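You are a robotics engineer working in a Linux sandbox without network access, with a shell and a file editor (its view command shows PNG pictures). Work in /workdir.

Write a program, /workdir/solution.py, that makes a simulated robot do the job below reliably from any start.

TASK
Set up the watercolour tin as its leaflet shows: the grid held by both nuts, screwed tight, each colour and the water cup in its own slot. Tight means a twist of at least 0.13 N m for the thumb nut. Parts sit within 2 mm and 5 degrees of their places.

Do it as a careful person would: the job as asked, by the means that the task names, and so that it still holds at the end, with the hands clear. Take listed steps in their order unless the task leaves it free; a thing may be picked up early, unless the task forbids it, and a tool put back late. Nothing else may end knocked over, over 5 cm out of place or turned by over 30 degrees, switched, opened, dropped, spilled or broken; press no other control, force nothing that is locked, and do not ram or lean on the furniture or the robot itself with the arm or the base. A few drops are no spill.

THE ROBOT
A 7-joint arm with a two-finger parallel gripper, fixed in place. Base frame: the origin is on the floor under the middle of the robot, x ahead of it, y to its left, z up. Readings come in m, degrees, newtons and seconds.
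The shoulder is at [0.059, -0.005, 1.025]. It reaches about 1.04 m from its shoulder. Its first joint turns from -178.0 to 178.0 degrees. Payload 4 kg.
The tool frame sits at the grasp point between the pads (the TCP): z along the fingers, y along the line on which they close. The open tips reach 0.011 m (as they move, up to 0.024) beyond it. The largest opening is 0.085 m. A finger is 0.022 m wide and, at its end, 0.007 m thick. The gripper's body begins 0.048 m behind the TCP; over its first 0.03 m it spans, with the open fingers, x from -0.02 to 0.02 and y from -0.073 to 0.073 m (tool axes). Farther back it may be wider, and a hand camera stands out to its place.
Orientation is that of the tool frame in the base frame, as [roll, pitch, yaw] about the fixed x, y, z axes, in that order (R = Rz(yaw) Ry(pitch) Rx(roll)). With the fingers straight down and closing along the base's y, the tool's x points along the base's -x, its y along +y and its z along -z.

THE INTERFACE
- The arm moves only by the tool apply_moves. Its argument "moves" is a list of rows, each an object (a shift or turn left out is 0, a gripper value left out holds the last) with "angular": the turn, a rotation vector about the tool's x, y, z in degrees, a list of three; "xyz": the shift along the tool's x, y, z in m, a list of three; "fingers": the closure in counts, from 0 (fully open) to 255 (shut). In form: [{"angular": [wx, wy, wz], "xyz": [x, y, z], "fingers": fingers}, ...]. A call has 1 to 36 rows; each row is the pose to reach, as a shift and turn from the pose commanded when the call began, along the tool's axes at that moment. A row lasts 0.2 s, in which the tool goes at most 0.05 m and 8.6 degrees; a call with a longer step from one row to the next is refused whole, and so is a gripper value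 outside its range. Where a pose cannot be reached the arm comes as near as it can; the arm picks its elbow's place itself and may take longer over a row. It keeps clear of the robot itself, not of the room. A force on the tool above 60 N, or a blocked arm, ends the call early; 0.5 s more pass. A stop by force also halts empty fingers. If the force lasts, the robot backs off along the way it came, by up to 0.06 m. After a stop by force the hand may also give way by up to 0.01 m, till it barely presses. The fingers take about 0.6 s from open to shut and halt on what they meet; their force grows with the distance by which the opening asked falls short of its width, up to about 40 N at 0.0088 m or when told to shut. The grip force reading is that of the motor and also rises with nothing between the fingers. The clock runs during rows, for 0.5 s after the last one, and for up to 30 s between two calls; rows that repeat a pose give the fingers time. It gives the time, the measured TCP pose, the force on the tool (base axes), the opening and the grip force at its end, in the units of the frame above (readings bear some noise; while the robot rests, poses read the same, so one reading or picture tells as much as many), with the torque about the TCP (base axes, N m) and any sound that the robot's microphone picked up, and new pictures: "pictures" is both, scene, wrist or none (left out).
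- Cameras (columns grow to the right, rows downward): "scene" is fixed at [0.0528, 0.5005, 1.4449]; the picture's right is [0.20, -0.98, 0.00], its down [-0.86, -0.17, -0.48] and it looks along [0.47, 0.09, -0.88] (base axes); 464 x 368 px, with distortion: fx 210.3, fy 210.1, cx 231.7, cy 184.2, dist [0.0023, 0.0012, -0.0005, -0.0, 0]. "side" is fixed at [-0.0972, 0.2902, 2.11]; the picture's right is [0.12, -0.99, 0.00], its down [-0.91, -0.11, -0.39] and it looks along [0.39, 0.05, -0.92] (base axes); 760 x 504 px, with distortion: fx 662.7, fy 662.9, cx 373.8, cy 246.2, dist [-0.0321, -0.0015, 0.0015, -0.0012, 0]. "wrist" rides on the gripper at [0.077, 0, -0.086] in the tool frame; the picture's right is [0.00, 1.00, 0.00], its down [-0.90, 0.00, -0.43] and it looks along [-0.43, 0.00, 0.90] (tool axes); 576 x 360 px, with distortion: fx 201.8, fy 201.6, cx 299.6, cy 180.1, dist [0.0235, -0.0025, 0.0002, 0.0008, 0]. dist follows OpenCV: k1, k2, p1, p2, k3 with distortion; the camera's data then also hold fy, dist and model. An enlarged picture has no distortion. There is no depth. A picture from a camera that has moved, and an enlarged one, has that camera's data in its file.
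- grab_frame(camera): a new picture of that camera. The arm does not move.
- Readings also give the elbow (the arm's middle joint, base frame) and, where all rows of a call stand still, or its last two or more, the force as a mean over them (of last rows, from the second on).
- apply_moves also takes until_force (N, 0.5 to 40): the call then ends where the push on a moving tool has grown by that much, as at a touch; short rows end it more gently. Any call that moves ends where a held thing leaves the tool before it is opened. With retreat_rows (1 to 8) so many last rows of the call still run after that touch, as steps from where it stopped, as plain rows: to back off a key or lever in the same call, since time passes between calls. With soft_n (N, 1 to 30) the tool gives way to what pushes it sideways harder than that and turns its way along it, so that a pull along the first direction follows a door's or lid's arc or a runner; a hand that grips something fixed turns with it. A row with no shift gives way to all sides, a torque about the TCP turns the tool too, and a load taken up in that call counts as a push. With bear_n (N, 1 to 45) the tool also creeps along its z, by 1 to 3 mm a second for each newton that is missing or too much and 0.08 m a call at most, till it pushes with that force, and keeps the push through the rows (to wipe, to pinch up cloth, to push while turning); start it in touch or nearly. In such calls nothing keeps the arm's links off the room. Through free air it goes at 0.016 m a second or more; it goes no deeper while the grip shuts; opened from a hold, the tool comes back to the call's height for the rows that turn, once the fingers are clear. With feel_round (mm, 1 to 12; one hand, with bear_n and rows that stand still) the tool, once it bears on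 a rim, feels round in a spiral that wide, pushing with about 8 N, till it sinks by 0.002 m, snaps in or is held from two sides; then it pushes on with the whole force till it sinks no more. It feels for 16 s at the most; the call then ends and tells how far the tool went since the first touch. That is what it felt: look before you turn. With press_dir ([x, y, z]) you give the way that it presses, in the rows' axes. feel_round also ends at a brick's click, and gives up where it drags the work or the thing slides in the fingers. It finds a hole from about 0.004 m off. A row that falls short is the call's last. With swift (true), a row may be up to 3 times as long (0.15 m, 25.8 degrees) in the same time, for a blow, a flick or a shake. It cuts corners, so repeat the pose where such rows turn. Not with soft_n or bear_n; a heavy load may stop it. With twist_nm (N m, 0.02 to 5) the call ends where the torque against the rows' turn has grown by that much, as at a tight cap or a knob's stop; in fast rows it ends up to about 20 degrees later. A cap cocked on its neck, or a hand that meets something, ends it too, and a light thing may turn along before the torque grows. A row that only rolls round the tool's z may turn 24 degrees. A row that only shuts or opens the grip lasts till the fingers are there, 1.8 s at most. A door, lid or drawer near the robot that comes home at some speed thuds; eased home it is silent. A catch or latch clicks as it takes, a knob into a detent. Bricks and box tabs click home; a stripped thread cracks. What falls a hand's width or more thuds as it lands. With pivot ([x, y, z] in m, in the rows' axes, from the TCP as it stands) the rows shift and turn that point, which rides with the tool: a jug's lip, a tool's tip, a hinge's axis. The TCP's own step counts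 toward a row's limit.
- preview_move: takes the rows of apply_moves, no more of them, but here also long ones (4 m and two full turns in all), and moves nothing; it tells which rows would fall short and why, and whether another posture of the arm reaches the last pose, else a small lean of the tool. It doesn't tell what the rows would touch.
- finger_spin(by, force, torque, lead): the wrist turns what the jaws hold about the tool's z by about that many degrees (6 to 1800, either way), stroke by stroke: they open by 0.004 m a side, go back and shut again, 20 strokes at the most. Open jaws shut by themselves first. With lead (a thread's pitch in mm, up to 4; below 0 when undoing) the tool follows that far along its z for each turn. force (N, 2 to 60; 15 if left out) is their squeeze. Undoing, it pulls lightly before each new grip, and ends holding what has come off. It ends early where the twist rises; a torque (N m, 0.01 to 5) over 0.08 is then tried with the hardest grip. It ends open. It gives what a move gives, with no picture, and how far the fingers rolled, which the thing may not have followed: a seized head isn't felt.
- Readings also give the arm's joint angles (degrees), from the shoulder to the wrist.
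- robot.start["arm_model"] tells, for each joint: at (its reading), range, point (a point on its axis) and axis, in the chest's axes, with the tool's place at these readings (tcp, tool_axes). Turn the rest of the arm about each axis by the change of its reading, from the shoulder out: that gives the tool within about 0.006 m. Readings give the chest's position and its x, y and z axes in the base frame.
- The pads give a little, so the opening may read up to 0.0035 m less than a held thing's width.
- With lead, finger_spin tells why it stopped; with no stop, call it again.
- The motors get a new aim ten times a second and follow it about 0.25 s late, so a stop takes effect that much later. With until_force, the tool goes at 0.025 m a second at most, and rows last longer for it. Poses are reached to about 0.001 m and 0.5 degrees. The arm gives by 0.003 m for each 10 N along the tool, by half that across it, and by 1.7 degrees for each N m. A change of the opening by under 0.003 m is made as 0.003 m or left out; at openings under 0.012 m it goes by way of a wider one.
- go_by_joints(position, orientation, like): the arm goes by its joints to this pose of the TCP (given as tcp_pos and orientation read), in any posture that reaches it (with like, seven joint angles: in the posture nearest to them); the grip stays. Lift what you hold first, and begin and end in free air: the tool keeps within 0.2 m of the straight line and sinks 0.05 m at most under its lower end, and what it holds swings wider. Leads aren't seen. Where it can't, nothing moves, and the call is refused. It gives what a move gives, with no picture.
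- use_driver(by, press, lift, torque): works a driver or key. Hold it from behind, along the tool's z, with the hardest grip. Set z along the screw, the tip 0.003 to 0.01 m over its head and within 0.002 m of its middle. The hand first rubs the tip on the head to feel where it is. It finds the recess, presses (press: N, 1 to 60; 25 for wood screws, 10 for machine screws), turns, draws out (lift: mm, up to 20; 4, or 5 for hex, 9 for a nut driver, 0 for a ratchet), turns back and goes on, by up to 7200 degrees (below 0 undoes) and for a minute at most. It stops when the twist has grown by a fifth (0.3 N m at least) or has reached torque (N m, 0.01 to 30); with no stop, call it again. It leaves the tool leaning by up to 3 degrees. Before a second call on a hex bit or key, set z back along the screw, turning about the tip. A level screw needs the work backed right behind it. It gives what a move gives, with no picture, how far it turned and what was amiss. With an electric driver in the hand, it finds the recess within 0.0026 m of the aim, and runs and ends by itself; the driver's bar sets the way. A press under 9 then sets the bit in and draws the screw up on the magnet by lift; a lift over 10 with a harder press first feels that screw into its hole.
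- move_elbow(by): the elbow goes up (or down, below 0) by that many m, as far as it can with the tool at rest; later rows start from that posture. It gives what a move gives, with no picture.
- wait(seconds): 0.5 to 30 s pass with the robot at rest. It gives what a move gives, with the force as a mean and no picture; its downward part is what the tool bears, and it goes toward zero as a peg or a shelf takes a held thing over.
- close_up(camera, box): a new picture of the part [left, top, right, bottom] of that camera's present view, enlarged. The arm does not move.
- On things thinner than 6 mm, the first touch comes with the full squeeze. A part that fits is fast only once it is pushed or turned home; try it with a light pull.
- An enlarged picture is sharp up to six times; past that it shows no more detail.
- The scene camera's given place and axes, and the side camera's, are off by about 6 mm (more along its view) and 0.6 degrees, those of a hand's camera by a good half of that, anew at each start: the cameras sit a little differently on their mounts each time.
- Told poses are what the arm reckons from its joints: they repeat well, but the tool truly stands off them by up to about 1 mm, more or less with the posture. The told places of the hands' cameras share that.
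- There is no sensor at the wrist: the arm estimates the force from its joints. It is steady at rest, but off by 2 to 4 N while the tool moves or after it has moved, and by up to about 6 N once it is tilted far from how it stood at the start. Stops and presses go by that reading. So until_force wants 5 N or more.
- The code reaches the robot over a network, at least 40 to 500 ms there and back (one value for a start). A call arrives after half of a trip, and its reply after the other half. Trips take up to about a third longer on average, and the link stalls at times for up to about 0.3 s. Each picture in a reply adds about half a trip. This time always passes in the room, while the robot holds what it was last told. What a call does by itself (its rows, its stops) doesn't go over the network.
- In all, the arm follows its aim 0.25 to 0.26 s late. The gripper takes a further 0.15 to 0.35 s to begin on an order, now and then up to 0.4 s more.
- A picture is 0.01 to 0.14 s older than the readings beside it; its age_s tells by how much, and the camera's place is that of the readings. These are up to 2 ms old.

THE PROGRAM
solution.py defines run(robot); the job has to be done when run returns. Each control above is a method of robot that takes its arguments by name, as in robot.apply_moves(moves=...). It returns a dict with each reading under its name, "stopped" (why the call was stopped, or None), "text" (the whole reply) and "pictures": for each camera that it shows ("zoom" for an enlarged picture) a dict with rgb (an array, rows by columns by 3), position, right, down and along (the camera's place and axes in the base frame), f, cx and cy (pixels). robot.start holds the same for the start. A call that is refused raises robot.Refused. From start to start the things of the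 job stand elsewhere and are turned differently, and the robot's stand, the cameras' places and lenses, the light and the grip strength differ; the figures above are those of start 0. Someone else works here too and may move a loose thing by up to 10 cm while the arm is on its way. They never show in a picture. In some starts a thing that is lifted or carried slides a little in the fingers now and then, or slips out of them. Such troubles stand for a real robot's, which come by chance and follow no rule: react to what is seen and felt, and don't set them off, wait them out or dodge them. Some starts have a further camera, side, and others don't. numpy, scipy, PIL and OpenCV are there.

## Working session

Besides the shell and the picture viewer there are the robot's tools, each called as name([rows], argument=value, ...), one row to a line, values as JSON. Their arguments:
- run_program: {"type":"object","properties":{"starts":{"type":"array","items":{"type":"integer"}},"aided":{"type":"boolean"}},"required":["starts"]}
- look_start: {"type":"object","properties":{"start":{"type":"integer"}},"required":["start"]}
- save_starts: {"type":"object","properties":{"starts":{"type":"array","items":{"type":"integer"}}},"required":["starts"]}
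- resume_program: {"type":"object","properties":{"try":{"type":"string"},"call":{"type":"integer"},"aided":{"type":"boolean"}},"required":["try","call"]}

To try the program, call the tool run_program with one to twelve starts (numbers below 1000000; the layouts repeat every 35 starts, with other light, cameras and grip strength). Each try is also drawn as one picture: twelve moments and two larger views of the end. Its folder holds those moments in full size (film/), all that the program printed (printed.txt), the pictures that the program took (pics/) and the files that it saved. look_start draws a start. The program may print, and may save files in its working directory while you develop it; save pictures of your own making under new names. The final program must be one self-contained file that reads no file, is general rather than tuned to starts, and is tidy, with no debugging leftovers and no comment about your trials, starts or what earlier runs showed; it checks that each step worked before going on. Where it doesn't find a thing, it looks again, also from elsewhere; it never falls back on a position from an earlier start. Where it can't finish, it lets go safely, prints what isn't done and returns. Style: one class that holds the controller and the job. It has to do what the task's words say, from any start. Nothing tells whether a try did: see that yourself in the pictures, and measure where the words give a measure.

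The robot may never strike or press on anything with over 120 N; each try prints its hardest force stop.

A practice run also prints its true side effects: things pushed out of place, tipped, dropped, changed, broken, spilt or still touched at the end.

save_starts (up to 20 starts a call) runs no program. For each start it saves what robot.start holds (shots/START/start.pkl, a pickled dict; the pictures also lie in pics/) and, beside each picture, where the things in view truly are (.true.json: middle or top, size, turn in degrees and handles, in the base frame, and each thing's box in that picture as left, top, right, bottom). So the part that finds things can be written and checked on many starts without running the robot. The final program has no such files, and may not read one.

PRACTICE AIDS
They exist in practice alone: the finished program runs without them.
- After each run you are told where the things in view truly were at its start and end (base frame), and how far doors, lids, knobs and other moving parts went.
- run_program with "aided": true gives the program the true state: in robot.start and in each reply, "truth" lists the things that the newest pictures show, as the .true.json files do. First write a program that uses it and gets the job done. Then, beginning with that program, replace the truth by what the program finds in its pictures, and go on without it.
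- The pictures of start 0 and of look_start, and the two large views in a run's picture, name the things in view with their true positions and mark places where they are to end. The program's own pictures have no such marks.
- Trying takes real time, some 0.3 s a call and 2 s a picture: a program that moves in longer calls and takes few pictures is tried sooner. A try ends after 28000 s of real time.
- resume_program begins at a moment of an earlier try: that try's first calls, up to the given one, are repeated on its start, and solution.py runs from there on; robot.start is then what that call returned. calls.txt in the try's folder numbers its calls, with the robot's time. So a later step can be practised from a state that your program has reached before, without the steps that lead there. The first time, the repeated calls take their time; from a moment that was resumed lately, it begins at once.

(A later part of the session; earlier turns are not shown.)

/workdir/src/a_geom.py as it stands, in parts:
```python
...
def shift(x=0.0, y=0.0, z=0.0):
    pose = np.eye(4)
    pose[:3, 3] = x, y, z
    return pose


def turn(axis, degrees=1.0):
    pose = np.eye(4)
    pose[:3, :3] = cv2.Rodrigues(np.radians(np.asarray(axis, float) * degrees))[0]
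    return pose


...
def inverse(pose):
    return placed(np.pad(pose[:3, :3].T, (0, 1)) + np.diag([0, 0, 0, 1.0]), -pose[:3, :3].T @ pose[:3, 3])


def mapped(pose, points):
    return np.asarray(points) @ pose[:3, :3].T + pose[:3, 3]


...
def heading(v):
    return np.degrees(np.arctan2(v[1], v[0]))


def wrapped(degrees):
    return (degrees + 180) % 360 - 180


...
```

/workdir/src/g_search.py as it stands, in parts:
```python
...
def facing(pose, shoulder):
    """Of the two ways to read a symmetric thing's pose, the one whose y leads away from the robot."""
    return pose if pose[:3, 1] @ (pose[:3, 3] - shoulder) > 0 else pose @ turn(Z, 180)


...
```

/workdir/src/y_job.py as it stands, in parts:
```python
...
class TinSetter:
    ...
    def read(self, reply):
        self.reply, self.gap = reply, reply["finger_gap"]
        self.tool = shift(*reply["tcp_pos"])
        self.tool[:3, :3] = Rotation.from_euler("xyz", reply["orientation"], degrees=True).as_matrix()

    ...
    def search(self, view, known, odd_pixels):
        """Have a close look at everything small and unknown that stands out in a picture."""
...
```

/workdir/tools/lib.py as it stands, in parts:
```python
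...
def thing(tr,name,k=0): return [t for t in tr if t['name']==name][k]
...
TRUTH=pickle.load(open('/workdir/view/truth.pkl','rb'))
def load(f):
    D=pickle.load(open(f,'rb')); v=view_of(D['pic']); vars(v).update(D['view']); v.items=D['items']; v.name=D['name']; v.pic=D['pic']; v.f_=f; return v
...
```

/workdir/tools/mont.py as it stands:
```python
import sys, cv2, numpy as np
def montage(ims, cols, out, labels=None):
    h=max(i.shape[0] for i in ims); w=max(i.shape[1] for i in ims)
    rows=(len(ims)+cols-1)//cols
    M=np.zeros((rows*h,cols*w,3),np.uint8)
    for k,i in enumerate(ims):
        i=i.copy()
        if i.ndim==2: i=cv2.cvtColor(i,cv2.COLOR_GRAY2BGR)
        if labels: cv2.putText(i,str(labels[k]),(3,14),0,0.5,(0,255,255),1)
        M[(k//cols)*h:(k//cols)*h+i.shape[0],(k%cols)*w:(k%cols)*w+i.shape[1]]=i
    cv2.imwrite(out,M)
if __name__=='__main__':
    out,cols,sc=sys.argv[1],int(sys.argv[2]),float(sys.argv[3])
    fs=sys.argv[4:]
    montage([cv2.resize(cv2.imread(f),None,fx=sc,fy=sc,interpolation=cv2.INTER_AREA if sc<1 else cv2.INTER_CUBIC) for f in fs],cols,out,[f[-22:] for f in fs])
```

```bash
cd /workdir && cat src/g_search.py; cat dev/m3.py dev/debug.py; cat tools/lib.py
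```

```text
# ---------------------------------------------------------------- finding the large things

PLAN_STEP = 0.002


def light_rectangles(view):
    """Light four-cornered patches, as they would lie a metre below the camera: middle, length, width and heading."""
    light = view.levels[..., 3]
    for level in np.linspace(0.45, 0.92, 8) * np.percentile(light, 99.8):
        for contour in cv2.findContours((light > level).astype(np.uint8), cv2.RETR_LIST, cv2.CHAIN_APPROX_NONE)[0]:
            if cv2.contourArea(contour) > 250:
                outline = ground_point(view, contour[:, 0], view.pose[2, 3] - 1)[:, :2].astype(np.float32)
                middle, (length, width), yaw = cv2.minAreaRect(outline)
                if cv2.contourArea(outline) > 0.85 * length * width:
                    yield np.array(middle), max(length, width), min(length, width), yaw + 90 * (width > length)


def facing(pose, shoulder):
    """Of the two ways to read a symmetric thing's pose, the one whose y leads away from the robot."""
    return pose if pose[:3, 1] @ (pose[:3, 3] - shoulder) > 0 else pose @ turn(Z, 180)


def find_tin(view, shoulder):
    """The tin's pose from its white floor and dark rim, or None."""
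    eye, best = view.pose[:3, 3], (0.6, None)
    for middle, length, width, yaw in light_rectangles(view):
        scale = 0.414 / (length + width)
        point = eye + scale * (np.r_[middle, eye[2] - 1] - eye) - FLOOR * Z
        if 1.7 < length / width < 2.2 and np.linalg.norm(point - shoulder) < 1.1:
            pose = refined(view, TIN, placed(turn(Z, yaw), point), (8, 6, 4, 2), view.hand, (15, 15, 15, 0.01, 0.01, 4))
            best = max(best, (agreement(view, TIN, pose, view.hand), facing(pose, shoulder)), key=lambda b: b[0])
    return best[1]


def plan_of(view, frame):
    """The picture as seen from straight above on the level of a frame, and the plan's middle cell."""
    xs, ys = np.meshgrid(np.arange(-350, 351), np.arange(-180, 181))
    uv = shown_at(view, mapped(frame, np.dstack([xs, ys, 0 * xs]) * PLAN_STEP))
    return sampled(view.rgb, uv) * in_picture(view, uv)[..., None]


def best_match(plan, frame, patches, yaws):
    """Where a pattern of weighted rectangles (x, y, length, width, weight) fits a plan best: pose and score."""
    best, half = (-np.inf, None), int(max(np.hypot(*patch[2:4]) for patch in patches) / 2 / PLAN_STEP) + 5
    for yaw in yaws:
        pattern = np.zeros((2 * half + 1, 2 * half + 1), np.float32)
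        for x, y, length, width, weight in patches:
            outline = mapped(turn(Z, yaw), np.array([(1, 1, 0), (1, -1, 0), (-1, -1, 0), (-1, 1, 0)]) * (length / 2, width / 2, 0) + (x, y, 0))
            cv2.fillConvexPoly(pattern, np.rint((outline[:, :2] / PLAN_STEP + half) * 16).astype(np.int32), weight, shift=4)
        pattern /= np.where(pattern > 0, pattern[pattern > 0].sum(), -pattern[pattern < 0].sum())
        _, score, _, cell = cv2.minMaxLoc(cv2.filter2D(plan.astype(np.float32), -1, pattern, borderType=cv2.BORDER_CONSTANT))
        offset = (np.array(cell) - np.array(plan.shape[::-1]) // 2) * PLAN_STEP
        best = max(best, (score, frame @ shift(*offset) @ turn(Z, yaw)), key=lambda b: b[0])
    return best[1], best[0]


def tint(rgb):
    """Colour without brightness: red against blue, and green against the two."""
    red, green, blue = np.moveaxis(np.log(np.asarray(rgb) + 8), -1, 0)
    return np.stack([red - blue, 2 * green - red - blue], axis=-1)


def woodiness(rgb, white):
    warmth = tint(rgb / white * white.mean())[..., 0]
    return np.clip((warmth - 0.15) / 0.15, 0, 1) * np.clip((1.2 - warmth) / 0.2, 0, 1) * (rgb.max(-1) > 40)


def find_grid(view, tin):
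    """The grid's pose from the pattern of its slots, or None."""
    frame = raised(tin, BOARD + PLATE)
    light = np.log(plan_of(view, frame).min(2) + 10)
    steps = np.clip(np.hypot(*np.gradient(light)) / 0.04, 0, 1)
    patches = [(0, 0, 0.255, 0.127, 1), (0, 0, 0.245, 0.117, -1)]
    for x, y in SLOTS.values():
        patches += [(x, y, 0.027, 0.041, 1), (x, y, 0.017, 0.031, -1)]
    pose, _ = best_match(steps, frame, patches, range(-90, 90, 3))
    pose = refined(view, GRID, raised(pose, -PLATE), (6, 5, 4, 3, 2), view.hand, (8, 8, 12, 5, 5, 4))
    return pose if agreement(view, GRID, pose, view.hand) > 0.5 else None


def find_boards(view, tin):
    """The two boards, as blocks."""
    frame = raised(tin, BOARD)
    wood, boards = woodiness(plan_of(view, frame), view.white), []
    for length, width in BOARD_SIZES:
        patches = [(0, 0, length + 0.03, width + 0.03, -1), (0, 0, length, width, 1)]
        pose, score = best_match(wood, frame, patches, range(-40, 41, 2))
        if score > 0.3:
            edges = Rec(edges=rectangle_edges(0 * Z, (length, width), (30, 30)), solids=[])
            pose = refined(view, edges, pose, (4, 3, 2), view.hand, LEVEL)
            boards.append(block(raised(pose, -BOARD / 2), (length, width, BOARD)))
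            outline = mapped(inverse(frame) @ pose, [(length * a, width * b, 0) for a, b in ((0.5, 0.5), (0.5, -0.5), (-0.5, -0.5), (-0.5, 0.5))])
            cv2.fillConvexPoly(wood, np.rint(outline[:, :2] / PLAN_STEP + (350, 180)).astype(np.int32), 0)
    return boards


def find_leaflet(view, tin):
    """The pose of the leaflet's foot: a long step from the table to white card behind the tin."""
    light = np.log(plan_of(view, tin).min(2) + 10)
    step = np.clip(np.roll(light, -2, axis=0) - np.roll(light, 2, axis=0), 0, 0.15) / 0.15
    step[:180 + int(0.085 / PLAN_STEP)] = 0
    pose, score = best_match(step, tin, [(0, -0.02, 0.42, 0.03, -1), (0, 0, 0.42, 0.003, 1)], range(-40, 41))
    return pose if score > 0.35 else None


# ---------------------------------------------------------------- spotting small things

def covered(view, solids):
    """A mask of where blocks show in a picture."""
    mask = np.zeros(view.rgb.shape[:2], np.uint8)
    for solid in solids:
        points = mapped(inverse(view.pose) @ solid.pose, np.array(list(itertools.product((1, -1), repeat=3))) * solid.half)
        outline = np.clip(pixels(view, points), -3000, 3000).astype(np.int32)
        cv2.fillConvexPoly(mask, cv2.convexHull(outline), 1)
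    return mask > 0


def oddness(view, table, wood, scale, known):
    """How much each pixel (0 to 1) differs from table and wood, by its tint or by being white."""
    colour, (first, second) = tint(view.rgb), tint(np.array([table, wood]))
    share = np.clip((colour - first) @ (second - first) / np.sum((second - first) ** 2), 0, 1.25)
    coloured = np.linalg.norm(colour - first - share[..., None] * (second - first), axis=2)
    light = view.levels[..., 3]
    usual = np.percentile(light[~known], 70)
    around = cv2.medianBlur(np.where(known, usual, light).astype(np.uint8), int(30 * scale) * 2 + 1) + 1.0
    odd = np.maximum((coloured - 0.15) / 0.15, (light / np.maximum(around, 0.85 * usual) - 1.22) / 0.15)
    return np.clip(odd, 0, 1) * (around > 0.5 * usual)


def changes(view, frame, earlier, scale):
    """How much each pixel (0 to 1) differs from an earlier picture of what lies round a frame."""
    uv = np.dstack(np.meshgrid(np.arange(view.rgb.shape[1]), np.arange(view.rgb.shape[0])))
    points = mapped(earlier.frame @ inverse(frame), ground_point(view, uv, frame[2, 3] + PLATE))
    now, before = np.log(view.rgb + 10), np.log(sampled(earlier.rgb, shown_at(earlier, points)) + 10)
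    before += np.median(now - before)
    slack = np.ones((int(1.5 * scale) * 2 + 1,) * 2)
    excess = np.maximum(now - cv2.dilate(before, slack), cv2.erode(before, slack) - now).max(2)
    return np.clip((excess - 0.05) / 0.07, 0, 1)


def spots(odd, scale):
    """Pixels where something small stands out, the clearest first; scale is in pixels per mm."""
    odd, window = odd.astype(np.float32), np.ones((int(9 * scale) * 2 + 1,) * 2)
    odd = (odd + cv2.morphologyEx(cv2.dilate(odd, np.ones((3, 3))), cv2.MORPH_CLOSE, window)) / 2
    peaks = cv2.GaussianBlur(odd, (0, 0), 10 * scale) - 1.1 * cv2.GaussianBlur(odd, (0, 0), 28 * scale)
    rows, columns = np.nonzero((peaks > 0.1) & (peaks >= cv2.dilate(peaks, window)))
    return np.c_[columns, rows][np.argsort(-peaks[rows, columns])]


def ground_colours(view, tin):
    """The colours of the table and of the boards."""
    plan = plan_of(view, tin)[130:230, 100:600].reshape(-1, 3)
    wooden = woodiness(plan, view.white) > 0.5
    plain = ~wooden & (plan.max(1) > 0.25 * view.white.max()) & (plan.min(1) < 0.62 * view.white.min())
    return np.median(plan[plain], axis=0), np.median(plan[wooden], axis=0)


# ---------------------------------------------------------------- the camera's seat on the hand

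def calibration_scene(views, tips, tin, values):
    mount, tin = nudged(np.eye(4), values[:6]), nudged(tin, values[6:])
    sights = [(v, TIN, tin, v.hand) for v in views] + [(v, fingertip_model(v.gap), v.tool, []) for v in tips]
    return [(Rec(**{**vars(v), "pose": v.pose @ mount}), *rest) for v, *rest in sights]


def calibration(views, tips, tin):
    """Corrections to the camera's and the tin's pose, from views of the tin and of the fingertips, and their worst score."""
    spread = (5, 5, 4, 1, 1, 1, 10, 10, 10, 0.01, 0.01, 3)
    values = adjust(lambda v: calibration_scene(views, [], tin, v), spread, (10, 8, 6, 4, 3, 2, 1.5, 1))
    values = adjust(lambda v: calibration_scene(views, tips, tin, v), spread, (4, 3, 3, 2, 1.5, 1, 0.7, 0.5), values)
    return values, min(agreement(*sight) for sight in calibration_scene(views, tips, tin, values))
def run(robot):
    t0 = time.time(); j = Dev(Spy(robot)); j.work()
    tr = robot.grab_frame(camera='wrist').get('truth') or []
    out = ''
    if any('tin' in t['name'] and 'leaf' not in t['name'] for t in tr):
        t = thing(tr, 'studio paint tin'); T = inverse(facing(shift(*t['centre'][:2], 0.744) @ turn(Z, t['yaw']), j.shoulder)); E = []
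        for t in tr:
            n = t['name'].replace(' paint', ''); p = mapped(T, t['centre'])
            if n == 'thumb nut': n = 'left nut' if p[0] < 0 else 'right nut'
            if n in PLACES: E.append(np.linalg.norm(p - PLACES[n].pose[:3, 3]) * 1000)
        out = '%d parts, worst %.1f mm' % (len(E), max(E, default=-1))
    print(out, '| sim %.0f s, real %.0f s, cpu %.0f s' % (j.reply['time_s'], time.time() - t0, time.process_time()))


import pickle, time
np.set_printoptions(precision=2, suppress=True, linewidth=250)
LOG = open('log.txt', 'w', buffering=1); VIEWS = []
def say(*a): print(*a, file=LOG)
def six(p): return np.r_[p[:3, 3] * 1000, rotation_vector(p)]
def thing(tr, name, k=0): return [t for t in tr if t['name'] == name][k]
def draw(view, items, name):
    im = cv2.resize(np.clip(view.rgb, 0, 255).astype('u1')[..., ::-1].copy(), None, fx=1.5, fy=1.5, interpolation=cv2.INTER_CUBIC)
    for model, pose, bl in items:
        p, uv, n, s = visible_edges(view, model, pose, bl)
        for (u, v), sg in zip(uv, s): cv2.circle(im, (int(((u + .5) * 1.5 - .5) * 16), int(((v + .5) * 1.5 - .5) * 16)), 18, [(255, 0, 255), (0, 0, 255), (0, 255, 0)][int(sg)], -1, cv2.LINE_AA, 4)
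    n = len(VIEWS); cv2.imwrite('v%03d_%s.jpg' % (n, name.replace(' ', '_')), im)
    VIEWS.append(name)
    pickle.dump(dict(name=name, view={k: v for k, v in vars(view).items() if k not in ('rgb', 'levels', 'pic')}, pic=getattr(view, 'pic', None), items=[(getattr(m, 'name', 'tips'), p) for m, p, b in items]), open('v%03d.pkl' % n, 'wb'))
    return 'v%03d' % n
class Spy:
    def __init__(s, robot): s.r = robot; s.start = robot.start; s.Refused = robot.Refused; s.n = 0; s.f = open('moves.txt', 'w', buffering=1)
    def __getattr__(s, name):
        def call(**kw):
            s.n += 1; r = getattr(s.r, name)(**kw)
            if 'tcp_pos' in r:
                m = kw.get('moves')
                print(s.n, name, len(m) if m else '', np.array(m[-1]['xyz']) * 1000 if m else '', m[-1].get('fingers', '') if m else '', {k: v for k, v in kw.items() if k != 'moves'}, '| t', r['time_s'], r['tcp_pos'], r['orientation'], 'F', r['ft_force'], 'T', r['wrist_torque'], 'gap', r['finger_gap'], r['gripper_force'], 'q', np.round(r['joint angles']).astype(int), r['stopped'] or '', [l for l in r['text'].split('\n') if ':' not in l[:45] or l.split(':')[0] not in KEYS], file=s.f)
            return r
        return call
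KEYS = ('time_s', 'tcp_pos', 'orientation', 'ft_force', 'wrist_torque', 'finger_gap', 'gripper_force', 'joint angles', 'elbow', 'chest position', 'chest axes', "joints allow a turn about the tool's z of", 'mean force')
class Dev(TinSetter):
    def viewed(self, picture):
        v = super().viewed(picture); v.pic = picture; return v
    def note(self, kind, *a):
        h = '%d %.0fs %s' % (self.robot.n, self.reply['time_s'], kind)
        if kind == 'calibrate':
            say(h, a[0], np.array(a[1]), [draw(v, [(m, p, b)], 'cal') for v, m, p, b in a[2]][0])
        elif kind == 'pinch':
            g = a[1]; say(h, a[0].model.name, 'final' if g.final else 'transfer', 'cost %.0f open %.3f gap %.4f f %.0f' % (g.cost, g.opening, self.gap, self.reply['gripper_force']), 'lean/roll', *[np.round(x) for x in lean_and_roll(g.tool, self.shoulder)], 'err', six(inverse(g.tool) @ self.tool))
        elif kind == 'observe':
            p, s, v = a; say(h, s.model.name, 'score %.2f tilt %.0f' % (s.score, angle_between(s.pose[:3, 2], Z)), 'moved', (s.pose[:3, 3] - p.pose[:3, 3]) * 1000, 'low %.1f' % (1000 * lowest(s.model, s.pose)), s.paint.rgb if s.paint else '', draw(v, [(s.model, s.pose, v.hand)], 'observe'))
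        elif kind == 'fit':
            say(h, a[0], [round(float(agreement(a[1], *i)), 2) for i in a[2]], draw(a[1], a[2], a[0]))
        elif kind == 'hold':
            say(h, 'score %.2f' % a[1], 'pos', a[0][:3, 3] * 1000, 'change', (a[0][:3, 3] - self.held.pose[:3, 3]) * 1000, rotation_vector(a[0] @ inverse(self.held.pose)), draw(a[2], [(self.held.model, self.tool @ a[0], a[2].hand)], 'hold'))
        elif kind == 'grid':
            v, g, c = a; say(h, 'score %.2f' % agreement(v, GRID, g, c), len(visible_edges(v, GRID, g, c)[0]), 'change', six(inverse(self.grid) @ g), draw(v, [(GRID, g, c)], 'follow'))
        elif kind == 'placed':
            n, v, s, c, o = a; say(h, n, 'score %.2f' % s.score, six(o), draw(v, [(s.model, s.pose, c)], 'placed'))
        elif kind == 'trouble':
            say(h, '!!!', *a, '|', self.reply['stopped'])
        elif kind == 'error':
            e = inverse(a[0]) @ self.tool @ self.held.pose
            if e[0, 0] < 0: e = e @ turn(Z, 180)
            say(h, six(e), 'F', self.reply['ft_force'], 'stopped' if 'stopped in row' in self.reply['text'] else '')
        elif kind == 'map':
            v, g = a; items = [(TIN, self.tin, v.hand)] + [(m, p, []) for m, p in ((GRID, g), (LEAFLET, self.leaflet)) if p is not None]
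            say(h, 'boards', len(self.boards), [(m.name, round(float(agreement(v, m, p, b)), 2)) for m, p, b in items], draw(v, items + [(Rec(edges=rectangle_edges(BOARD / 2 * Z, 2 * b.half, (20, 20)), solids=[]), b.pose, []) for b in self.boards], 'map'))
        elif kind == 'search':
            v, odd, scale = a; v.state = dict(table=self.grounds[0], wood=self.grounds[1], tin=self.tin, grid=self.grid, leaflet=self.leaflet, boards=self.boards); n = draw(v, [], 'search'); im = cv2.cvtColor((odd * 255).astype('u1'), cv2.COLOR_GRAY2BGR)
            for k, uv in enumerate(spots(odd, scale)): cv2.putText(im, str(k), tuple(map(int, uv)), 0, 0.6, (0, 0, 255), 2)
            cv2.imwrite(n + '_odd.jpg', np.vstack([im, np.clip(v.rgb, 0, 255).astype('u1')[..., ::-1]])); say(h, len(spots(odd, scale)), n)
        elif kind == 'sighting':
            v, point, s = a; v.point = point; v.ground = self.ground_at(point)
            say(h, s.model.name, 'score %.2f tilt %.0f' % (s.score, angle_between(s.pose[:3, 2], Z)), s.pose[:3, 3] * 1000, s.paint.rgb if s.paint else '', draw(v, [(s.model, s.pose, v.hand)], 'sighting'))
        elif kind == 'pose': say(h, a[0], six(a[1]))
        elif kind == 'spin': say(h, [l for l in self.reply['text'].split('\n') if l.split(':')[0] not in KEYS], self.reply['stopped'])
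        elif kind == 'set_down': say(h, a[0].name, 'tilt %.0f' % angle_between(a[1][:3, 2], Z), 'low %.1f' % (1000 * lowest(*a)))
        else: say(h, *a)
import sys, glob, pickle, os
for _f in sorted(glob.glob('/workdir/src/[a-y]_*.py')): exec(compile(open(_f).read(),_f,'exec'))
sys.path.insert(0,'/workdir/tools'); from mont import montage
def draw(view,items,scale=1):
    im=cv2.resize(np.clip(view.rgb,0,255).astype('u1')[...,::-1].copy(),None,fx=scale,fy=scale,interpolation=cv2.INTER_CUBIC)
    for model,pose,bl in items:
        p,uv,n,s=visible_edges(view,model,pose,bl)
        for (u,v),sg in zip(uv,s): cv2.circle(im,(int(((u+.5)*scale-.5)*16),int(((v+.5)*scale-.5)*16)),20,[(255,0,255),(0,0,255),(0,255,0)][int(sg)],-1,cv2.LINE_AA,4)
    return im
def tool_of(l):
    T=shift(*l['p']); T[:3,:3]=l['R']; return T
def thing(tr,name,k=0): return [t for t in tr if t['name']==name][k]
np.set_printoptions(precision=2,suppress=True,linewidth=200)
TRUTH=pickle.load(open('/workdir/view/truth.pkl','rb'))
def load(f):
    D=pickle.load(open(f,'rb')); v=view_of(D['pic']); vars(v).update(D['view']); v.items=D['items']; v.name=D['name']; v.pic=D['pic']; v.f_=f; return v
def views(d,name): return [load(f[:f.rindex('/')+5]+'.pkl') for f in sorted(glob.glob(f'{d}/v???_{name}.jpg'))]
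def layout(d): return int(d.split('start')[1].split('/')[0])%35
```

```bash
cd /workdir && for s in 9 63 52 21; do echo == $s; grep -n '!!!' runs/020_start$s/log.txt | cut -c1-160 | head -8; done; cat > tools/q.py <<'E'
import sys,re
d,a,b=sys.argv[1],int(sys.argv[2]),int(sys.argv[3])
for l in open(d+'/moves.txt'):
    n=int(l.split()[0])
    if a<=n<=b:
        m=re.search(r"^(\d+) (\w+) (\d*).*\| t ([\d.]+) (\[.*?\]) (\[.*?\]) F (\[.*?\]).*gap ([\d.]+) .*q (\[.*?\])(.*)",l)
        print(m[1],m[2][:8],m[3],m[5].replace(' ',''),m[6].replace(' ',''),'g',m[8],re.sub(' +',' ',m[9]),m[10][:int(sys.argv[4]) if len(sys.argv)>4 else 60])
E
```

```text
== 9
109:210 685s trouble !!! purple pan the arm did not get to where it was sent | None
121:226 716s trouble !!! purple pan the arm did not get to where it was sent | None
133:242 745s trouble !!! purple pan the arm did not get to where it was sent | None
145:258 772s trouble !!! purple pan the arm did not get to where it was sent | None
157:274 800s trouble !!! purple pan the arm did not get to where it was sent | None
169:290 826s trouble !!! purple pan the arm did not get to where it was sent | None
== 63
83:163 706s trouble !!! yellow pan the pan is not where it was | None
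165:309 960s trouble !!! green pan the pan is not where it was | None
186:349 1043s trouble !!! brown pan the arm did not get to where it was sent | None
194:361 1065s trouble !!! brown pan the arm did not get to where it was sent | None
202:373 1088s trouble !!! brown pan the arm did not get to where it was sent | None
210:385 1112s trouble !!! brown pan the arm did not get to where it was sent | None
218:397 1136s trouble !!! brown pan the arm did not get to where it was sent | None
226:409 1160s trouble !!! brown pan the arm did not get to where it was sent | None
== 52
36:63 104s trouble !!! left nut the left nut sits askew in the fingers | None
89:165 432s trouble !!! right nut the arm did not get to where it was sent | None
103:183 460s trouble !!! right nut the arm did not get to where it was sent | None
117:201 490s trouble !!! right nut the arm did not get to where it was sent | None
131:219 519s trouble !!! right nut the arm did not get to where it was sent | None
145:237 545s trouble !!! right nut the arm did not get to where it was sent | None
159:255 575s trouble !!! right nut the arm did not get to where it was sent | None
== 21
162:312 992s trouble !!! water cup the arm did not get to where it was sent | None
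165:321 1015s trouble !!! water cup the arm did not get to where it was sent | None
167:324 1024s trouble !!! water cup the arm did not get to where it was sent | None
169:327 1034s trouble !!! water cup the arm did not get to where it was sent | None
171:330 1043s trouble !!! water cup the arm did not get to where it was sent | None
173:333 1052s trouble !!! water cup the arm did not get to where it was sent | None
```

```bash
cd /workdir && python3 tools/q.py runs/020_start9 196 226 100; echo; python3 tools/q.py runs/020_start52 150 166 100; echo; python3 tools/q.py runs/020_start21 300 324 100
```

```text
196 apply_mo 3 [0.4923,0.4184,0.7781] [-179.4,0.6,45.4] g 0.0267 [ 67 63 51 70 131 -69 -149]   []
197 apply_mo 5 [0.4924,0.419,0.8332] [-179.4,0.6,45.4] g 0.0273 [ 67 59 52 68 135 -74 -151]   []
199 apply_mo 5 [0.5123,0.4879,0.8206] [179.8,-14.7,54.0] g 0.0504 [ 69 58 48 74 126 -55 -139]   []
201 apply_mo 4 [0.5163,0.4935,0.7956] [179.8,-14.8,54.6] g 0.0504 [ 68 60 47 73 125 -54 -138]   []
202 apply_mo 8 [0.5203,0.4995,0.7672] [-180.0,-15.2,54.5] g 0.0504 [ 68 63 46 72 123 -51 -137]   []
203 apply_mo 3 [0.521,0.4997,0.7674] [179.6,-15.3,54.1] g 0.036 [ 68 63 46 73 123 -51 -137]   []
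204 apply_mo 5 [0.5204,0.4998,0.8172] [179.6,-15.3,54.2] g 0.036 [ 69 59 49 71 126 -56 -140]   []
205 apply_mo 10 [0.2635,0.5505,0.8102] [-179.9,-15.4,70.1] g 0.036 [ 96 49 45 94 126 -42 -137]   []
206 apply_mo 6 [0.2645,0.551,0.7801] [-179.9,-15.3,70.5] g 0.036 [ 94 52 42 95 123 -39 -134]   []
207 apply_mo 4 [0.2639,0.5515,0.7762] [-180.0,-15.6,70.1] g 0.036 [ 94 52 42 95 122 -38 -134]   []
208 apply_mo 3 [0.2639,0.5513,0.7763] [-180.0,-15.5,70.1] g 0.0483 [ 94 52 42 95 122 -38 -134]   []
209 apply_mo 5 [0.2585,0.5374,0.8266] [179.9,-15.2,70.1] g 0.0483 [ 98 47 47 96 127 -43 -137]   []
210 apply_mo 16 [0.2615,0.5471,0.8311] [-174.8,-5.5,25.0] g 0.0363 [ 107 78 96 85 96 -92 -176]   ['out of reach, approached as far as the arm can: row 8 (row 8: joint 7 at its end (1 is at the sh
211 apply_mo 12 [0.3755,0.3473,1.0933] [-179.8,-18.0,45.0] g 0.0852 [ 101 49 116 92 120 -97 -130]   []
213 apply_mo 13 [0.058,0.5411,1.0172] [180.0,-15.2,45.6] g 0.0852 [ 131 74 125 81 102 -111 -175]   []
217 apply_mo 13 [0.314,0.2896,1.0171] [-179.9,-14.9,45.5] g 0.0852 [ 110 52 121 113 124 -91 -118]   []
222 apply_mo 12 [0.5489,0.0558,1.018] [179.8,-15.2,45.1] g 0.0852 [ 49 42 89 93 123 -87 -92]   []
226 apply_mo 20 [0.3448,0.4161,0.8861] [-177.2,-2.7,1.8] g 0.0357 [ 93 87 120 94 93 -118 -176]   ['out of reach, approached as far as the arm can: row 14 (row 14: joint 6, 7 at its end (1 is at t

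150 apply_mo 8 [0.2222,0.5298,0.7746] [-179.5,0.4,73.6] g 0.036 [ 44 67 -61 81 -121 -68 141]   []
151 apply_mo 3 [0.2222,0.5299,0.7744] [-179.5,0.4,73.1] g 0.0203 [ 44 67 -61 81 -121 -68 141]   []
152 apply_mo 5 [0.222,0.5299,0.825] [-179.5,0.4,73.1] g 0.0203 [ 44 63 -64 79 -124 -73 143]   []
153 apply_mo 14 [0.5174,0.2711,0.8218] [-179.8,-0.1,46.0] g 0.0203 [ 0 60 -62 85 -125 -69 156]   []
154 apply_mo 4 [0.5148,0.2712,0.8006] [179.8,-0.1,46.1] g 0.0203 [ 0 61 -61 86 -123 -66 154]   []
156 apply_mo 3 [0.5157,0.2701,0.785] [-179.8,0.0,46.0] g 0.0203 [ 0 63 -60 87 -122 -65 154]   []
157 apply_mo 5 [0.5156,0.2699,0.7832] [-179.8,0.0,46.0] g 0.0203 [ 0 63 -60 87 -122 -65 154]  stopped in row 4: the force on the tool changed by as much as was asked; the commanded pose now lie
158 apply_mo 3 [0.5137,0.2693,0.7755] [179.8,0.2,46.0] g 0.0203 [ 1 64 -59 87 -121 -64 153]  stopped in row 3: it sank and bears again, or is held from two sides; the commanded pose is now the
159 apply_mo 5 [0.5132,0.2693,0.8152] [179.8,0.2,46.0] g 0.0203 [ 0 60 -62 86 -124 -68 155]   []
160 apply_mo 11 [0.632,-0.001,0.8096] [-179.9,-0.5,0.8] g 0.0203 [ -26 61 -55 76 -129 -68 147]   []
161 apply_mo 6 [0.6318,0.0001,0.781] [-179.9,-0.4,0.3] g 0.0203 [ -25 63 -53 77 -128 -64 146]   []
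162 apply_mo 4 [0.6313,-0.0016,0.7747] [-179.9,-0.5,0.3] g 0.0203 [ -25 64 -53 78 -127 -64 146]   []
163 apply_mo 3 [0.6313,-0.0014,0.7746] [-179.9,-0.4,0.3] g 0.0317 [ -25 64 -53 78 -127 -64 146]   []
164 apply_mo 5 [0.6312,-0.0014,0.8299] [-179.9,-0.5,0.3] g 0.0317 [ -26 60 -56 76 -130 -70 148]   []
165 apply_mo 10 [0.6459,0.0161,0.8271] [175.6,17.2,31.1] g 0.0355 [ -12 86 -99 50 -84 -117 175]   ['out of reach, approached as far as the arm can: row 7 (row 7: joint 6, 7 at its end (1 is at the
166 apply_mo 16 [0.37,0.2732,1.105] [-180.0,-18.2,46.0] g 0.0851 [ -16 47 -116 96 -124 -92 131]   []

300 apply_mo 23 [-0.0008,0.5838,0.807] [179.7,-55.0,96.1] g 0.05 [124 57 40 129 18 -58 -39]   []
301 apply_mo 6 [-0.0003,0.5828,0.7782] [-179.5,-54.9,95.5] g 0.05 [123 61 38 128 15 -61 -39]   []
302 apply_mo 4 [-0.0008,0.5835,0.7745] [180.0,-55.3,95.9] g 0.05 [124 63 39 128 15 -62 -40]   []
303 apply_mo 3 [-0.0007,0.5837,0.7746] [-179.9,-55.4,95.9] g 0.0623 [124 63 39 128 15 -62 -39]   []
304 apply_mo 5 [0.0029,0.5389,0.8036] [180.0,-54.9,95.9] g 0.0623 [126 58 41 137 16 -66 -38]   []
305 apply_mo 18 [-0.0017,0.5967,0.8448] [179.7,0.3,-174.3] g 0.0353 [117 55 46 69 141 -70 -66]   []
307 apply_mo 4 [-0.0016,0.5953,0.8208] [-179.9,-0.2,-174.3] g 0.0353 [117 57 45 70 140 -68 -65]   []
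308 apply_mo 8 [-0.0018,0.595,0.7892] [-179.8,-0.2,-174.3] g 0.0353 [116 59 44 72 138 -65 -64]   []
309 apply_mo 3 [-0.0018,0.5951,0.7896] [-179.9,0.3,-174.3] g 0.022 [117 59 45 72 139 -65 -64]   []
310 apply_mo 5 [-0.0014,0.5947,0.8396] [-179.9,0.3,-174.3] g 0.022 [117 56 46 70 141 -70 -66]   []
311 apply_mo 20 [0.1695,0.494,0.8345] [-179.9,0.1,56.0] g 0.022 [ 115 58 72 93 122 -73 -156]   []
312 apply_mo 17 [0.2218,0.4593,0.8324] [-179.6,0.0,15.7] g 0.022 [ 108 92 117 97 91 -118 -175]   ['out of reach, approached as far as the arm can: row 7 (row 7: joint 6, 7 at its end (1 is at the
313 apply_mo 5 [0.2211,0.4591,0.8626] [-179.6,0.0,15.8] g 0.022 [ 109 86 115 96 97 -114 -175]   []
314 apply_mo 13 [0.1163,0.5583,0.8251] [-179.9,0.3,84.0] g 0.022 [ 119 78 94 80 102 -96 -134]   []
315 apply_mo 6 [0.1167,0.5565,0.7947] [-179.9,0.2,84.4] g 0.022 [ 119 80 93 82 99 -94 -132]   []
316 apply_mo 4 [0.1159,0.5581,0.7895] [-179.9,0.3,84.5] g 0.022 [ 119 81 92 82 99 -94 -133]   []
317 apply_mo 3 [0.1158,0.5581,0.7895] [-179.9,0.2,84.5] g 0.0339 [ 119 81 92 82 99 -94 -133]   []
318 apply_mo 5 [0.1158,0.5586,0.8444] [-179.9,0.2,84.4] g 0.0339 [ 119 76 95 79 103 -98 -134]   []
319 apply_mo 12 [0.229,0.3512,1.095] [179.9,-18.0,44.9] g 0.0851 [ 127 54 131 103 126 -100 -138]   []
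321 apply_mo 13 [-0.0064,0.5008,1.0349] [178.8,-16.1,47.8] g 0.0851 [ 139 76 134 85 104 -117 -176]   ['out of reach, approached as far as the arm can: row 9 (row 9: joint 6, 7 at its end (1 is at the
322 apply_mo 11 [0.232,0.3534,1.0936] [-179.6,-17.6,44.5] g 0.0851 [ 127 52 129 102 127 -98 -140]   []
324 apply_mo 13 [-0.0061,0.5017,1.0345] [179.1,-15.9,47.7] g 0.0851 [ 139 76 133 85 104 -117 -176]   ['out of reach, approached as far as the arm can: row 9 (row 9: joint 6, 7 at its end (1 is at the
```

```bash
cd /workdir && python3 - <<'E'
import pickle,glob,numpy as np
f=sorted(glob.glob('shots/*/start.pkl'))[0]
s=pickle.load(open(f,'rb'));print(f,s.keys());print(s['arm_model'])
E
python3 tools/q.py runs/020_start63 330 349 100
```

```text
shots/0/start.pkl dict_keys(['stopped', 'text', 'time_s', 'tcp_pos', 'orientation', 'ft_force', 'wrist_torque', 'finger_gap', 'gripper_force', 'joint angles', 'elbow', 'chest position', 'chest axes', 'pictures', 'arm_model'])
{'at': [-15.7, 20.76, -51.4, 95.21, 16.91, 72.14, 140.9], 'range': [[-175.0, 175.0], [-126.0, 126.0], [-175.0, 175.0], [2.0, 145.0], [-175.0, 175.0], [-117.0, 117.0], [-175.0, 175.0]], 'point': [[0.06, 0.0, -0.1284], [0.0585, -0.0052, 0.0], [0.1286, -0.0315, 0.1967], [0.197, -0.0466, 0.3952], [0.3476, 0.0837, 0.3334], [0.4257, 0.1475, 0.3011], [0.4259, 0.1478, 0.1336]], 'axis': [[0.0, 0.0, 1.0], [0.2706, 0.9627, 0.0], [-0.3412, 0.0959, -0.9351], [-0.5347, 0.7984, 0.2769], [-0.739, -0.6007, 0.305], [-0.6308, 0.776, 0.0], [-0.0013, -0.001, 1.0]], 'slides': [False, False, False, False, False, False, False], 'tcp': [0.4261, 0.1479, -0.0084], 'tool_axes': [[-1.0, -0.0001, -0.0013], [-0.0001, 1.0, 0.001], [0.0013, 0.001, -1.0]]}
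330 apply_mo 22 [0.5897,0.1309,0.8078] [179.9,-54.7,14.8] g 0.0376 [-22 65 -49 134 -19 -67 49]   []
331 apply_mo 6 [0.5899,0.1323,0.7804] [180.0,-55.5,14.2] g 0.0376 [-20 71 -47 134 -14 -72 49]   []
332 apply_mo 5 [0.5902,0.1327,0.777] [179.9,-55.0,14.4] g 0.0369 [-20 70 -47 133 -15 -71 49]  stopped in row 5: the force on the tool changed by as much as was asked; the commanded pose now lie
333 apply_mo 3 [0.5901,0.1327,0.7772] [179.9,-55.0,14.4] g 0.0486 [-20 70 -47 133 -15 -71 49]   []
334 apply_mo 5 [0.5471,0.121,0.8097] [179.9,-55.0,14.4] g 0.0486 [-21 66 -49 142 -17 -76 46]   []
335 apply_mo 18 [0.6082,0.1372,0.8355] [179.8,0.3,-75.5] g 0.0357 [ -13 60 -58 76 -129 -72 57]   []
337 apply_mo 4 [0.6085,0.1407,0.8107] [180.0,-1.3,-72.4] g 0.0357 [ -11 62 -57 77 -126 -70 57]   []
338 apply_mo 8 [0.6085,0.1404,0.781] [180.0,-0.8,-72.7] g 0.0357 [ -11 64 -56 78 -125 -66 56]   []
339 apply_mo 3 [0.6087,0.1407,0.7812] [180.0,-0.8,-72.6] g 0.022 [ -11 64 -56 78 -125 -66 56]   []
340 apply_mo 5 [0.6084,0.1407,0.8321] [-180.0,-0.8,-72.7] g 0.022 [ -12 60 -58 76 -128 -71 58]   []
341 apply_mo 20 [0.4481,0.2862,0.8202] [179.9,0.0,43.6] g 0.022 [ -1 66 -77 96 -113 -76 135]   []
342 apply_mo 3 [0.4474,0.2855,0.8018] [179.9,0.2,43.1] g 0.022 [ -1 67 -75 96 -112 -74 134]   []
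344 apply_mo 3 [0.4472,0.2849,0.7879] [-179.4,-1.1,43.5] g 0.022 [ -2 69 -75 98 -109 -72 133]   []
345 apply_mo 5 [0.4479,0.2849,0.7787] [-179.9,-1.2,43.5] g 0.022 [ -2 70 -74 99 -108 -72 132]   []
346 apply_mo 3 [0.4478,0.285,0.7789] [-179.8,-1.2,43.5] g 0.0262 [ -2 70 -74 99 -108 -72 132]   []
347 apply_mo 5 [0.4471,0.2841,0.8334] [-179.9,-1.2,43.5] g 0.0262 [ -3 65 -78 97 -114 -76 135]   []
349 apply_mo 13 [0.6922,0.0934,0.8364] [179.6,1.9,36.2] g 0.0365 [ -12 83 -98 52 -90 -103 176]   ['out of reach, approached as far as the arm can: row 10 (row 10: joint 7 at its end (1 is at the 
```

```bash
cd /workdir && ls runs/020_start24 | head -20; ls shots | tr '\n' ' '; python3 - <<'E'
exec(open('tools/lib.py').read())
print(type(TRUTH), len(TRUTH))
for L in range(35):
    tr=TRUTH[L]
    t=thing(tr,'studio paint tin'); T=facing(shift(*t['centre'][:2],0.74)@turn(Z,t['yaw']),np.array([0.06,0,1.02]))
    lf=[x for x in tr if 'leaf' in x['name']]
    far=[]
    for x in tr:
        p=mapped(inverse(T),x['centre'])
        if ('pan' in x['name'] or 'nut' in x['name'] or 'cup' in x['name']) and p[1]>0.13: far.append((x['name'][:4],np.round(p[:2],3).tolist(),round(float(np.hypot(x['centre'][0]-0.06,x['centre'][1])),2)))
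    if far: print(L,np.round(mapped(inverse(T),[0.06,0,0])[:2],2),[(np.round(mapped(inverse(T),l['centre'])[:2],3).tolist(),round(float(wrapped(l['yaw']-heading(T[:3,0]))))) for l in lf],far)
E
```

```text
calls.txt
film
film.png
log.txt
moves.txt
pics
printed.txt
solution.py
v000.pkl
v000_cal.jpg
v001.pkl
v001_cal.jpg
v002.pkl
v002_cal.jpg
v003.pkl
v003_cal.jpg
v004.pkl
v004_cal.jpg
v005.pkl
v005_map.jpg
0 1 10 11 12 13 14 15 16 17 18 19 2 20 21 22 23 24 25 26 27 28 29 3 30 31 32 33 34 4 5 6 7 8 9 <class 'dict'> 35
3 [ 0.11 -0.56] [] [('purp', [0.247, 0.233], 0.81)]
4 [ 0.17 -0.49] [] [('purp', [0.35, 0.14], 0.66)]
5 [-0.07 -0.56] [] [('teal', [0.311, 0.198], 0.85)]
7 [ 0.03 -0.61] [] [('yell', [0.243, 0.136], 0.78), ('oran', [0.327, 0.148], 0.82)]
8 [ 0.08 -0.56] [] [('oran', [0.257, 0.137], 0.72)]
10 [-0.02 -0.61] [] [('red ', [0.261, 0.152], 0.82)]
11 [ 0.02 -0.56] [] [('yell', [0.438, 0.204], 0.87)]
12 [ 0.05 -0.51] [] [('red ', [0.309, 0.169], 0.73), ('pink', [0.444, 0.159], 0.78), ('gree', [0.082, 0.134], 0.65)]
13 [ 0.07 -0.56] [] [('teal', [0.282, 0.175], 0.76)]
14 [ 0.03 -0.46] [([-0.018, 0.283], 1)] [('yell', [-0.021, 0.144], 0.61)]
15 [-0.02 -0.51] [] [('blue', [0.331, 0.201], 0.8)]
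16 [-0.07 -0.51] [([0.006, 0.247], 3)] [('yell', [0.363, 0.153], 0.8)]
17 [-0.02 -0.51] [] [('yell', [0.277, 0.194], 0.77)]
18 [ 0.06 -0.56] [] [('pink', [0.277, 0.152], 0.74), ('teal', [0.254, 0.24], 0.82)]
23 [ 0.04 -0.51] [] [('pink', [0.314, 0.161], 0.72)]
24 [-0.02 -0.46] [] [('teal', [0.262, 0.226], 0.75)]
25 [ 0.11 -0.46] [] [('teal', [0.329, 0.184], 0.69), ('blac', [0.237, 0.195], 0.67)]
26 [-0.07 -0.61] [] [('gree', [0.254, 0.137], 0.82)]
27 [-0.02 -0.46] [] [('oran', [0.342, 0.193], 0.75)]
28 [-0.07 -0.51] [] [('yell', [0.352, 0.206], 0.84), ('teal', [0.148, 0.141], 0.69)]
29 [ 0.21 -0.44] [] [('yell', [0.385, 0.211], 0.67), ('purp', [0.256, 0.159], 0.6)]
30 [ 0.13 -0.51] [([0.009, 0.25], 4)] [('teal', [0.315, 0.151], 0.69)]
32 [ 0.19 -0.51] [] [('blue', [0.299, 0.148], 0.67), ('teal', [0.307, 0.212], 0.74)]
33 [ 0.03 -0.51] [] [('gree', [-0.006, 0.138], 0.65)]
34 [ 0.03 -0.51] [] [('blue', [0.276, 0.217], 0.77)]
```

```bash
cd /workdir && ls runs/020_start24/*_odd.jpg | head -8; grep -n 'map\|search' runs/020_start24/log.txt | head -12 | cut -c1-170; python3 tools/mont.py view/m1.png 2 0.8 runs/020_start24/v005_map.jpg runs/020_start18/v005_map.jpg
```

```text
runs/020_start24/v006_odd.jpg
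runs/020_start24/v010_odd.jpg
runs/020_start24/v014_odd.jpg
runs/020_start24/v019_odd.jpg
runs/020_start24/v022_odd.jpg
runs/020_start24/v023_odd.jpg
runs/020_start24/v046_odd.jpg
runs/020_start24/v048_odd.jpg
2:15 32s map boards 2 [('tin', 0.8), ('grid', 0.98), ('leaflet', 0.63)] v005
3:17 39s search 3 v006
7:22 47s search 3 v010
11:27 55s search 4 v014
16:33 62s search 4 v019
19:37 69s search 0 v022
20:39 72s search 0 v023
58:110 363s map boards 2 [('tin', 0.82), ('grid', 0.45), ('leaflet', 0.61)] v045
59:112 369s search 1 v046
61:115 374s search 4 v048
66:121 383s search 4 v053
71:127 390s search 4 v058
```

View /workdir/view/m1.png

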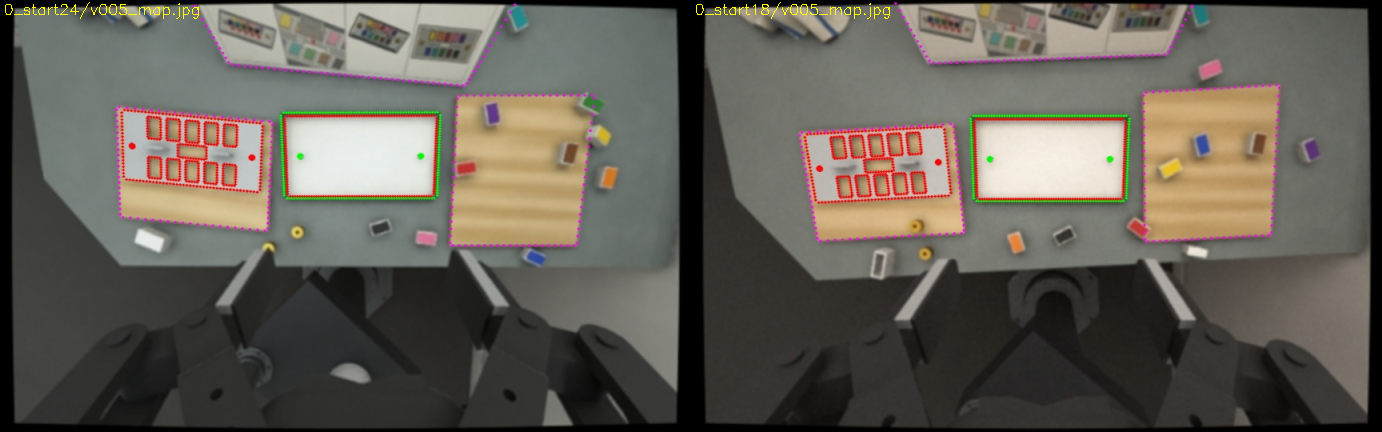

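```bash
cd /workdir && python3 - <<'E'
exec(open('tools/lib.py').read())
for L in (14,16,30): print([x for x in TRUTH[L] if 'leaf' in x['name']])
E
ls shots/24/pics shots/18/pics runs/020_start24/film | tr '\n' ' '; python3 tools/mont.py view/m1.png 2 0.9 runs/020_start24/v019_odd.jpg runs/020_start18/v019_odd.jpg; ls runs/020_start18/*_odd.jpg | head -7
```

```text
[{'name': 'watercolour tin leaflet', 'centre': [0.556, 0.559, 0.873], 'size': [0.42, 0.193, 0.265], 'yaw': -44.0, 'tilt': 0, 'foot_top_z': [0.74, 1.005], 'box': [335, -15, 539, 169]}]
[{'name': 'watercolour tin leaflet', 'centre': [0.654, 0.482, 0.873], 'size': [0.42, 0.193, 0.265], 'yaw': -42.0, 'tilt': 0, 'foot_top_z': [0.74, 1.005], 'box': [172, -2, 464, 229]}]
[{'name': 'watercolour tin leaflet', 'centre': [0.517, 0.623, 0.873], 'size': [0.42, 0.193, 0.265], 'yaw': -41.0, 'tilt': 0, 'foot_top_z': [0.74, 1.005], 'box': [334, -15, 548, 187]}]
runs/020_start24/film: 00_0s.png 01_32s.png 02_55s.png 03_83s.png 04_106s.png 05_179s.png 06_303s.png 07_390s.png 08_615s.png 09_760s.png 10_892s.png 11_1056s.png  shots/18/pics: 000_scene.json 000_scene.png 000_scene.true.json 000_side.json 000_side.png 000_side.true.json 000_wrist.json 000_wrist.png 000_wrist.true.json  shots/24/pics: 000_scene.json 000_scene.png 000_scene.true.json 000_side.json 000_side.png 000_side.true.json 000_wrist.json 000_wrist.png 000_wrist.true.json runs/020_start18/v006_odd.jpg
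runs/020_start18/v010_odd.jpg
runs/020_start18/v015_odd.jpg
runs/020_start18/v020_odd.jpg
runs/020_start18/v022_odd.jpg
runs/020_start18/v023_odd.jpg
runs/020_start18/v033_odd.jpg[ WARN:0@0.010] global loadsave.cpp:275 findDecoder imread_('runs/020_start18/v019_odd.jpg'): can't open/read file: check file path/integrity
Traceback (most recent call last):
  File "/workdir/tools/mont.py", line 15, in <module>
    montage([cv2.resize(cv2.imread(f),None,fx=sc,fy=sc,interpolation=cv2.INTER_AREA if sc<1 else cv2.INTER_CUBIC) for f in fs],cols,out,[f[-22:] for f in fs])
             ~~~~~~~~~~^^^^^^^^^^^^^^^^^^^^^^^^^^^^^^^^^^^^^^^^^^^^^^^^^^^^^^^^^^^^^^^^^^^^^^^^^^^^^^^^^^^^^^^^^^
cv2.error: OpenCV(4.12.0) /io/opencv/modules/imgproc/src/resize.cpp:4208: error: (-215:Assertion failed) !ssize.empty() in function 'resize'
```

```bash
cd /workdir && grep -n '!!!' runs/020_start24/log.txt | cut -c1-120; awk '/search/{n++} n>=12' runs/020_start24/log.txt | grep 'sighting\|search\|!!!' | tail -32 | cut -c1-130
```

```text
56:102 348s trouble !!! right nut the right nut sits askew in the fingers | None
151:274 822s trouble !!! teal pan there is no way to grip the teal pan | None
170:300 858s trouble !!! teal pan the teal pan is nowhere to be seen | None
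190:327 900s trouble !!! teal pan the teal pan is nowhere to be seen | None
210:355 953s trouble !!! teal pan the pan is not where it was | None
233:386 1004s trouble !!! teal pan the pan is not where it was | None
254:414 1041s trouble !!! teal pan the teal pan is nowhere to be seen | None
373 987s search 0 v170
375 991s search 10 v171
376 991s sighting pan score 0.49 tilt 86 [450.91 273.05 774.77] [0.38 0.38 0.37] v172
377 991s sighting pan score 0.30 tilt 93 [359.46 361.87 771.76] [0.72 0.72 0.68] v173
378 991s sighting pan score 0.48 tilt 90 [444.23 277.98 775.79] [0.48 0.49 0.49] v174
379 991s sighting cup score 0.52 tilt 90 [368.13 344.01 768.28]  v175
380 991s sighting pan score 0.55 tilt 103 [325.24 305.81 761.43] [0.49 0.49 0.67] v176
381 991s sighting pan score 0.66 tilt 12 [426.88 333.57 757.92] [0.79 0.28 0.27] v177
382 991s sighting pan score 0.70 tilt 11 [426.87 333.7  756.98] [0.75 0.26 0.26] v178
383 991s sighting pan score 0.86 tilt 4 [402.7  358.53 755.03] [0.86 0.51 0.23] v179
384 991s sighting pan score 0.85 tilt 4 [402.7  358.43 755.5 ] [0.93 0.55 0.25] v180
386 1004s trouble !!! teal pan the pan is not where it was | None
390 1015s search 1 v183
391 1015s sighting cup score 0.98 tilt 90 [ 18.01 479.18 752.77]  v184
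393 1020s search 1 v185
394 1020s sighting pan score 0.94 tilt 0 [338.68 191.84 749.9 ] [0.24 0.24 0.25] v186
396 1025s search 1 v187
397 1025s sighting pan score 0.90 tilt 1 [664.16  53.57 757.45] [0.41 0.25 0.17] v188
399 1029s search 3 v189
400 1029s sighting pan score 0.95 tilt 0 [743.3   91.35 757.16] [0.21 0.46 0.22] v190
402 1034s search 0 v191
404 1038s search 0 v192
406 1041s search 13 v193
407 1041s sighting pan score 0.48 tilt 85 [451.73 272.51 773.65] [0.41 0.41 0.4 ] v194
408 1041s sighting nut score 0.27 tilt 19 [334.5  380.4  761.11]  v195
409 1041s sighting pan score 0.46 tilt 90 [445.05 276.98 775.1 ] [0.52 0.53 0.54] v196
410 1041s sighting cup score 0.45 tilt 31 [392.29 352.68 764.54]  v197
411 1041s sighting nut score 0.94 tilt 1 [479.76 233.14 755.62]  v198
412 1041s sighting pan score 0.92 tilt 2 [402.54 358.79 752.84] [0.88 0.52 0.24] v199
413 1041s sighting pan score 0.84 tilt 5 [426.65 333.93 755.68] [0.72 0.25 0.25] v200
414 1041s sighting cup score 0.41 tilt 167 [332.13 322.91 764.13]  v201
414 1041s trouble !!! teal pan the teal pan is nowhere to be seen | None
```

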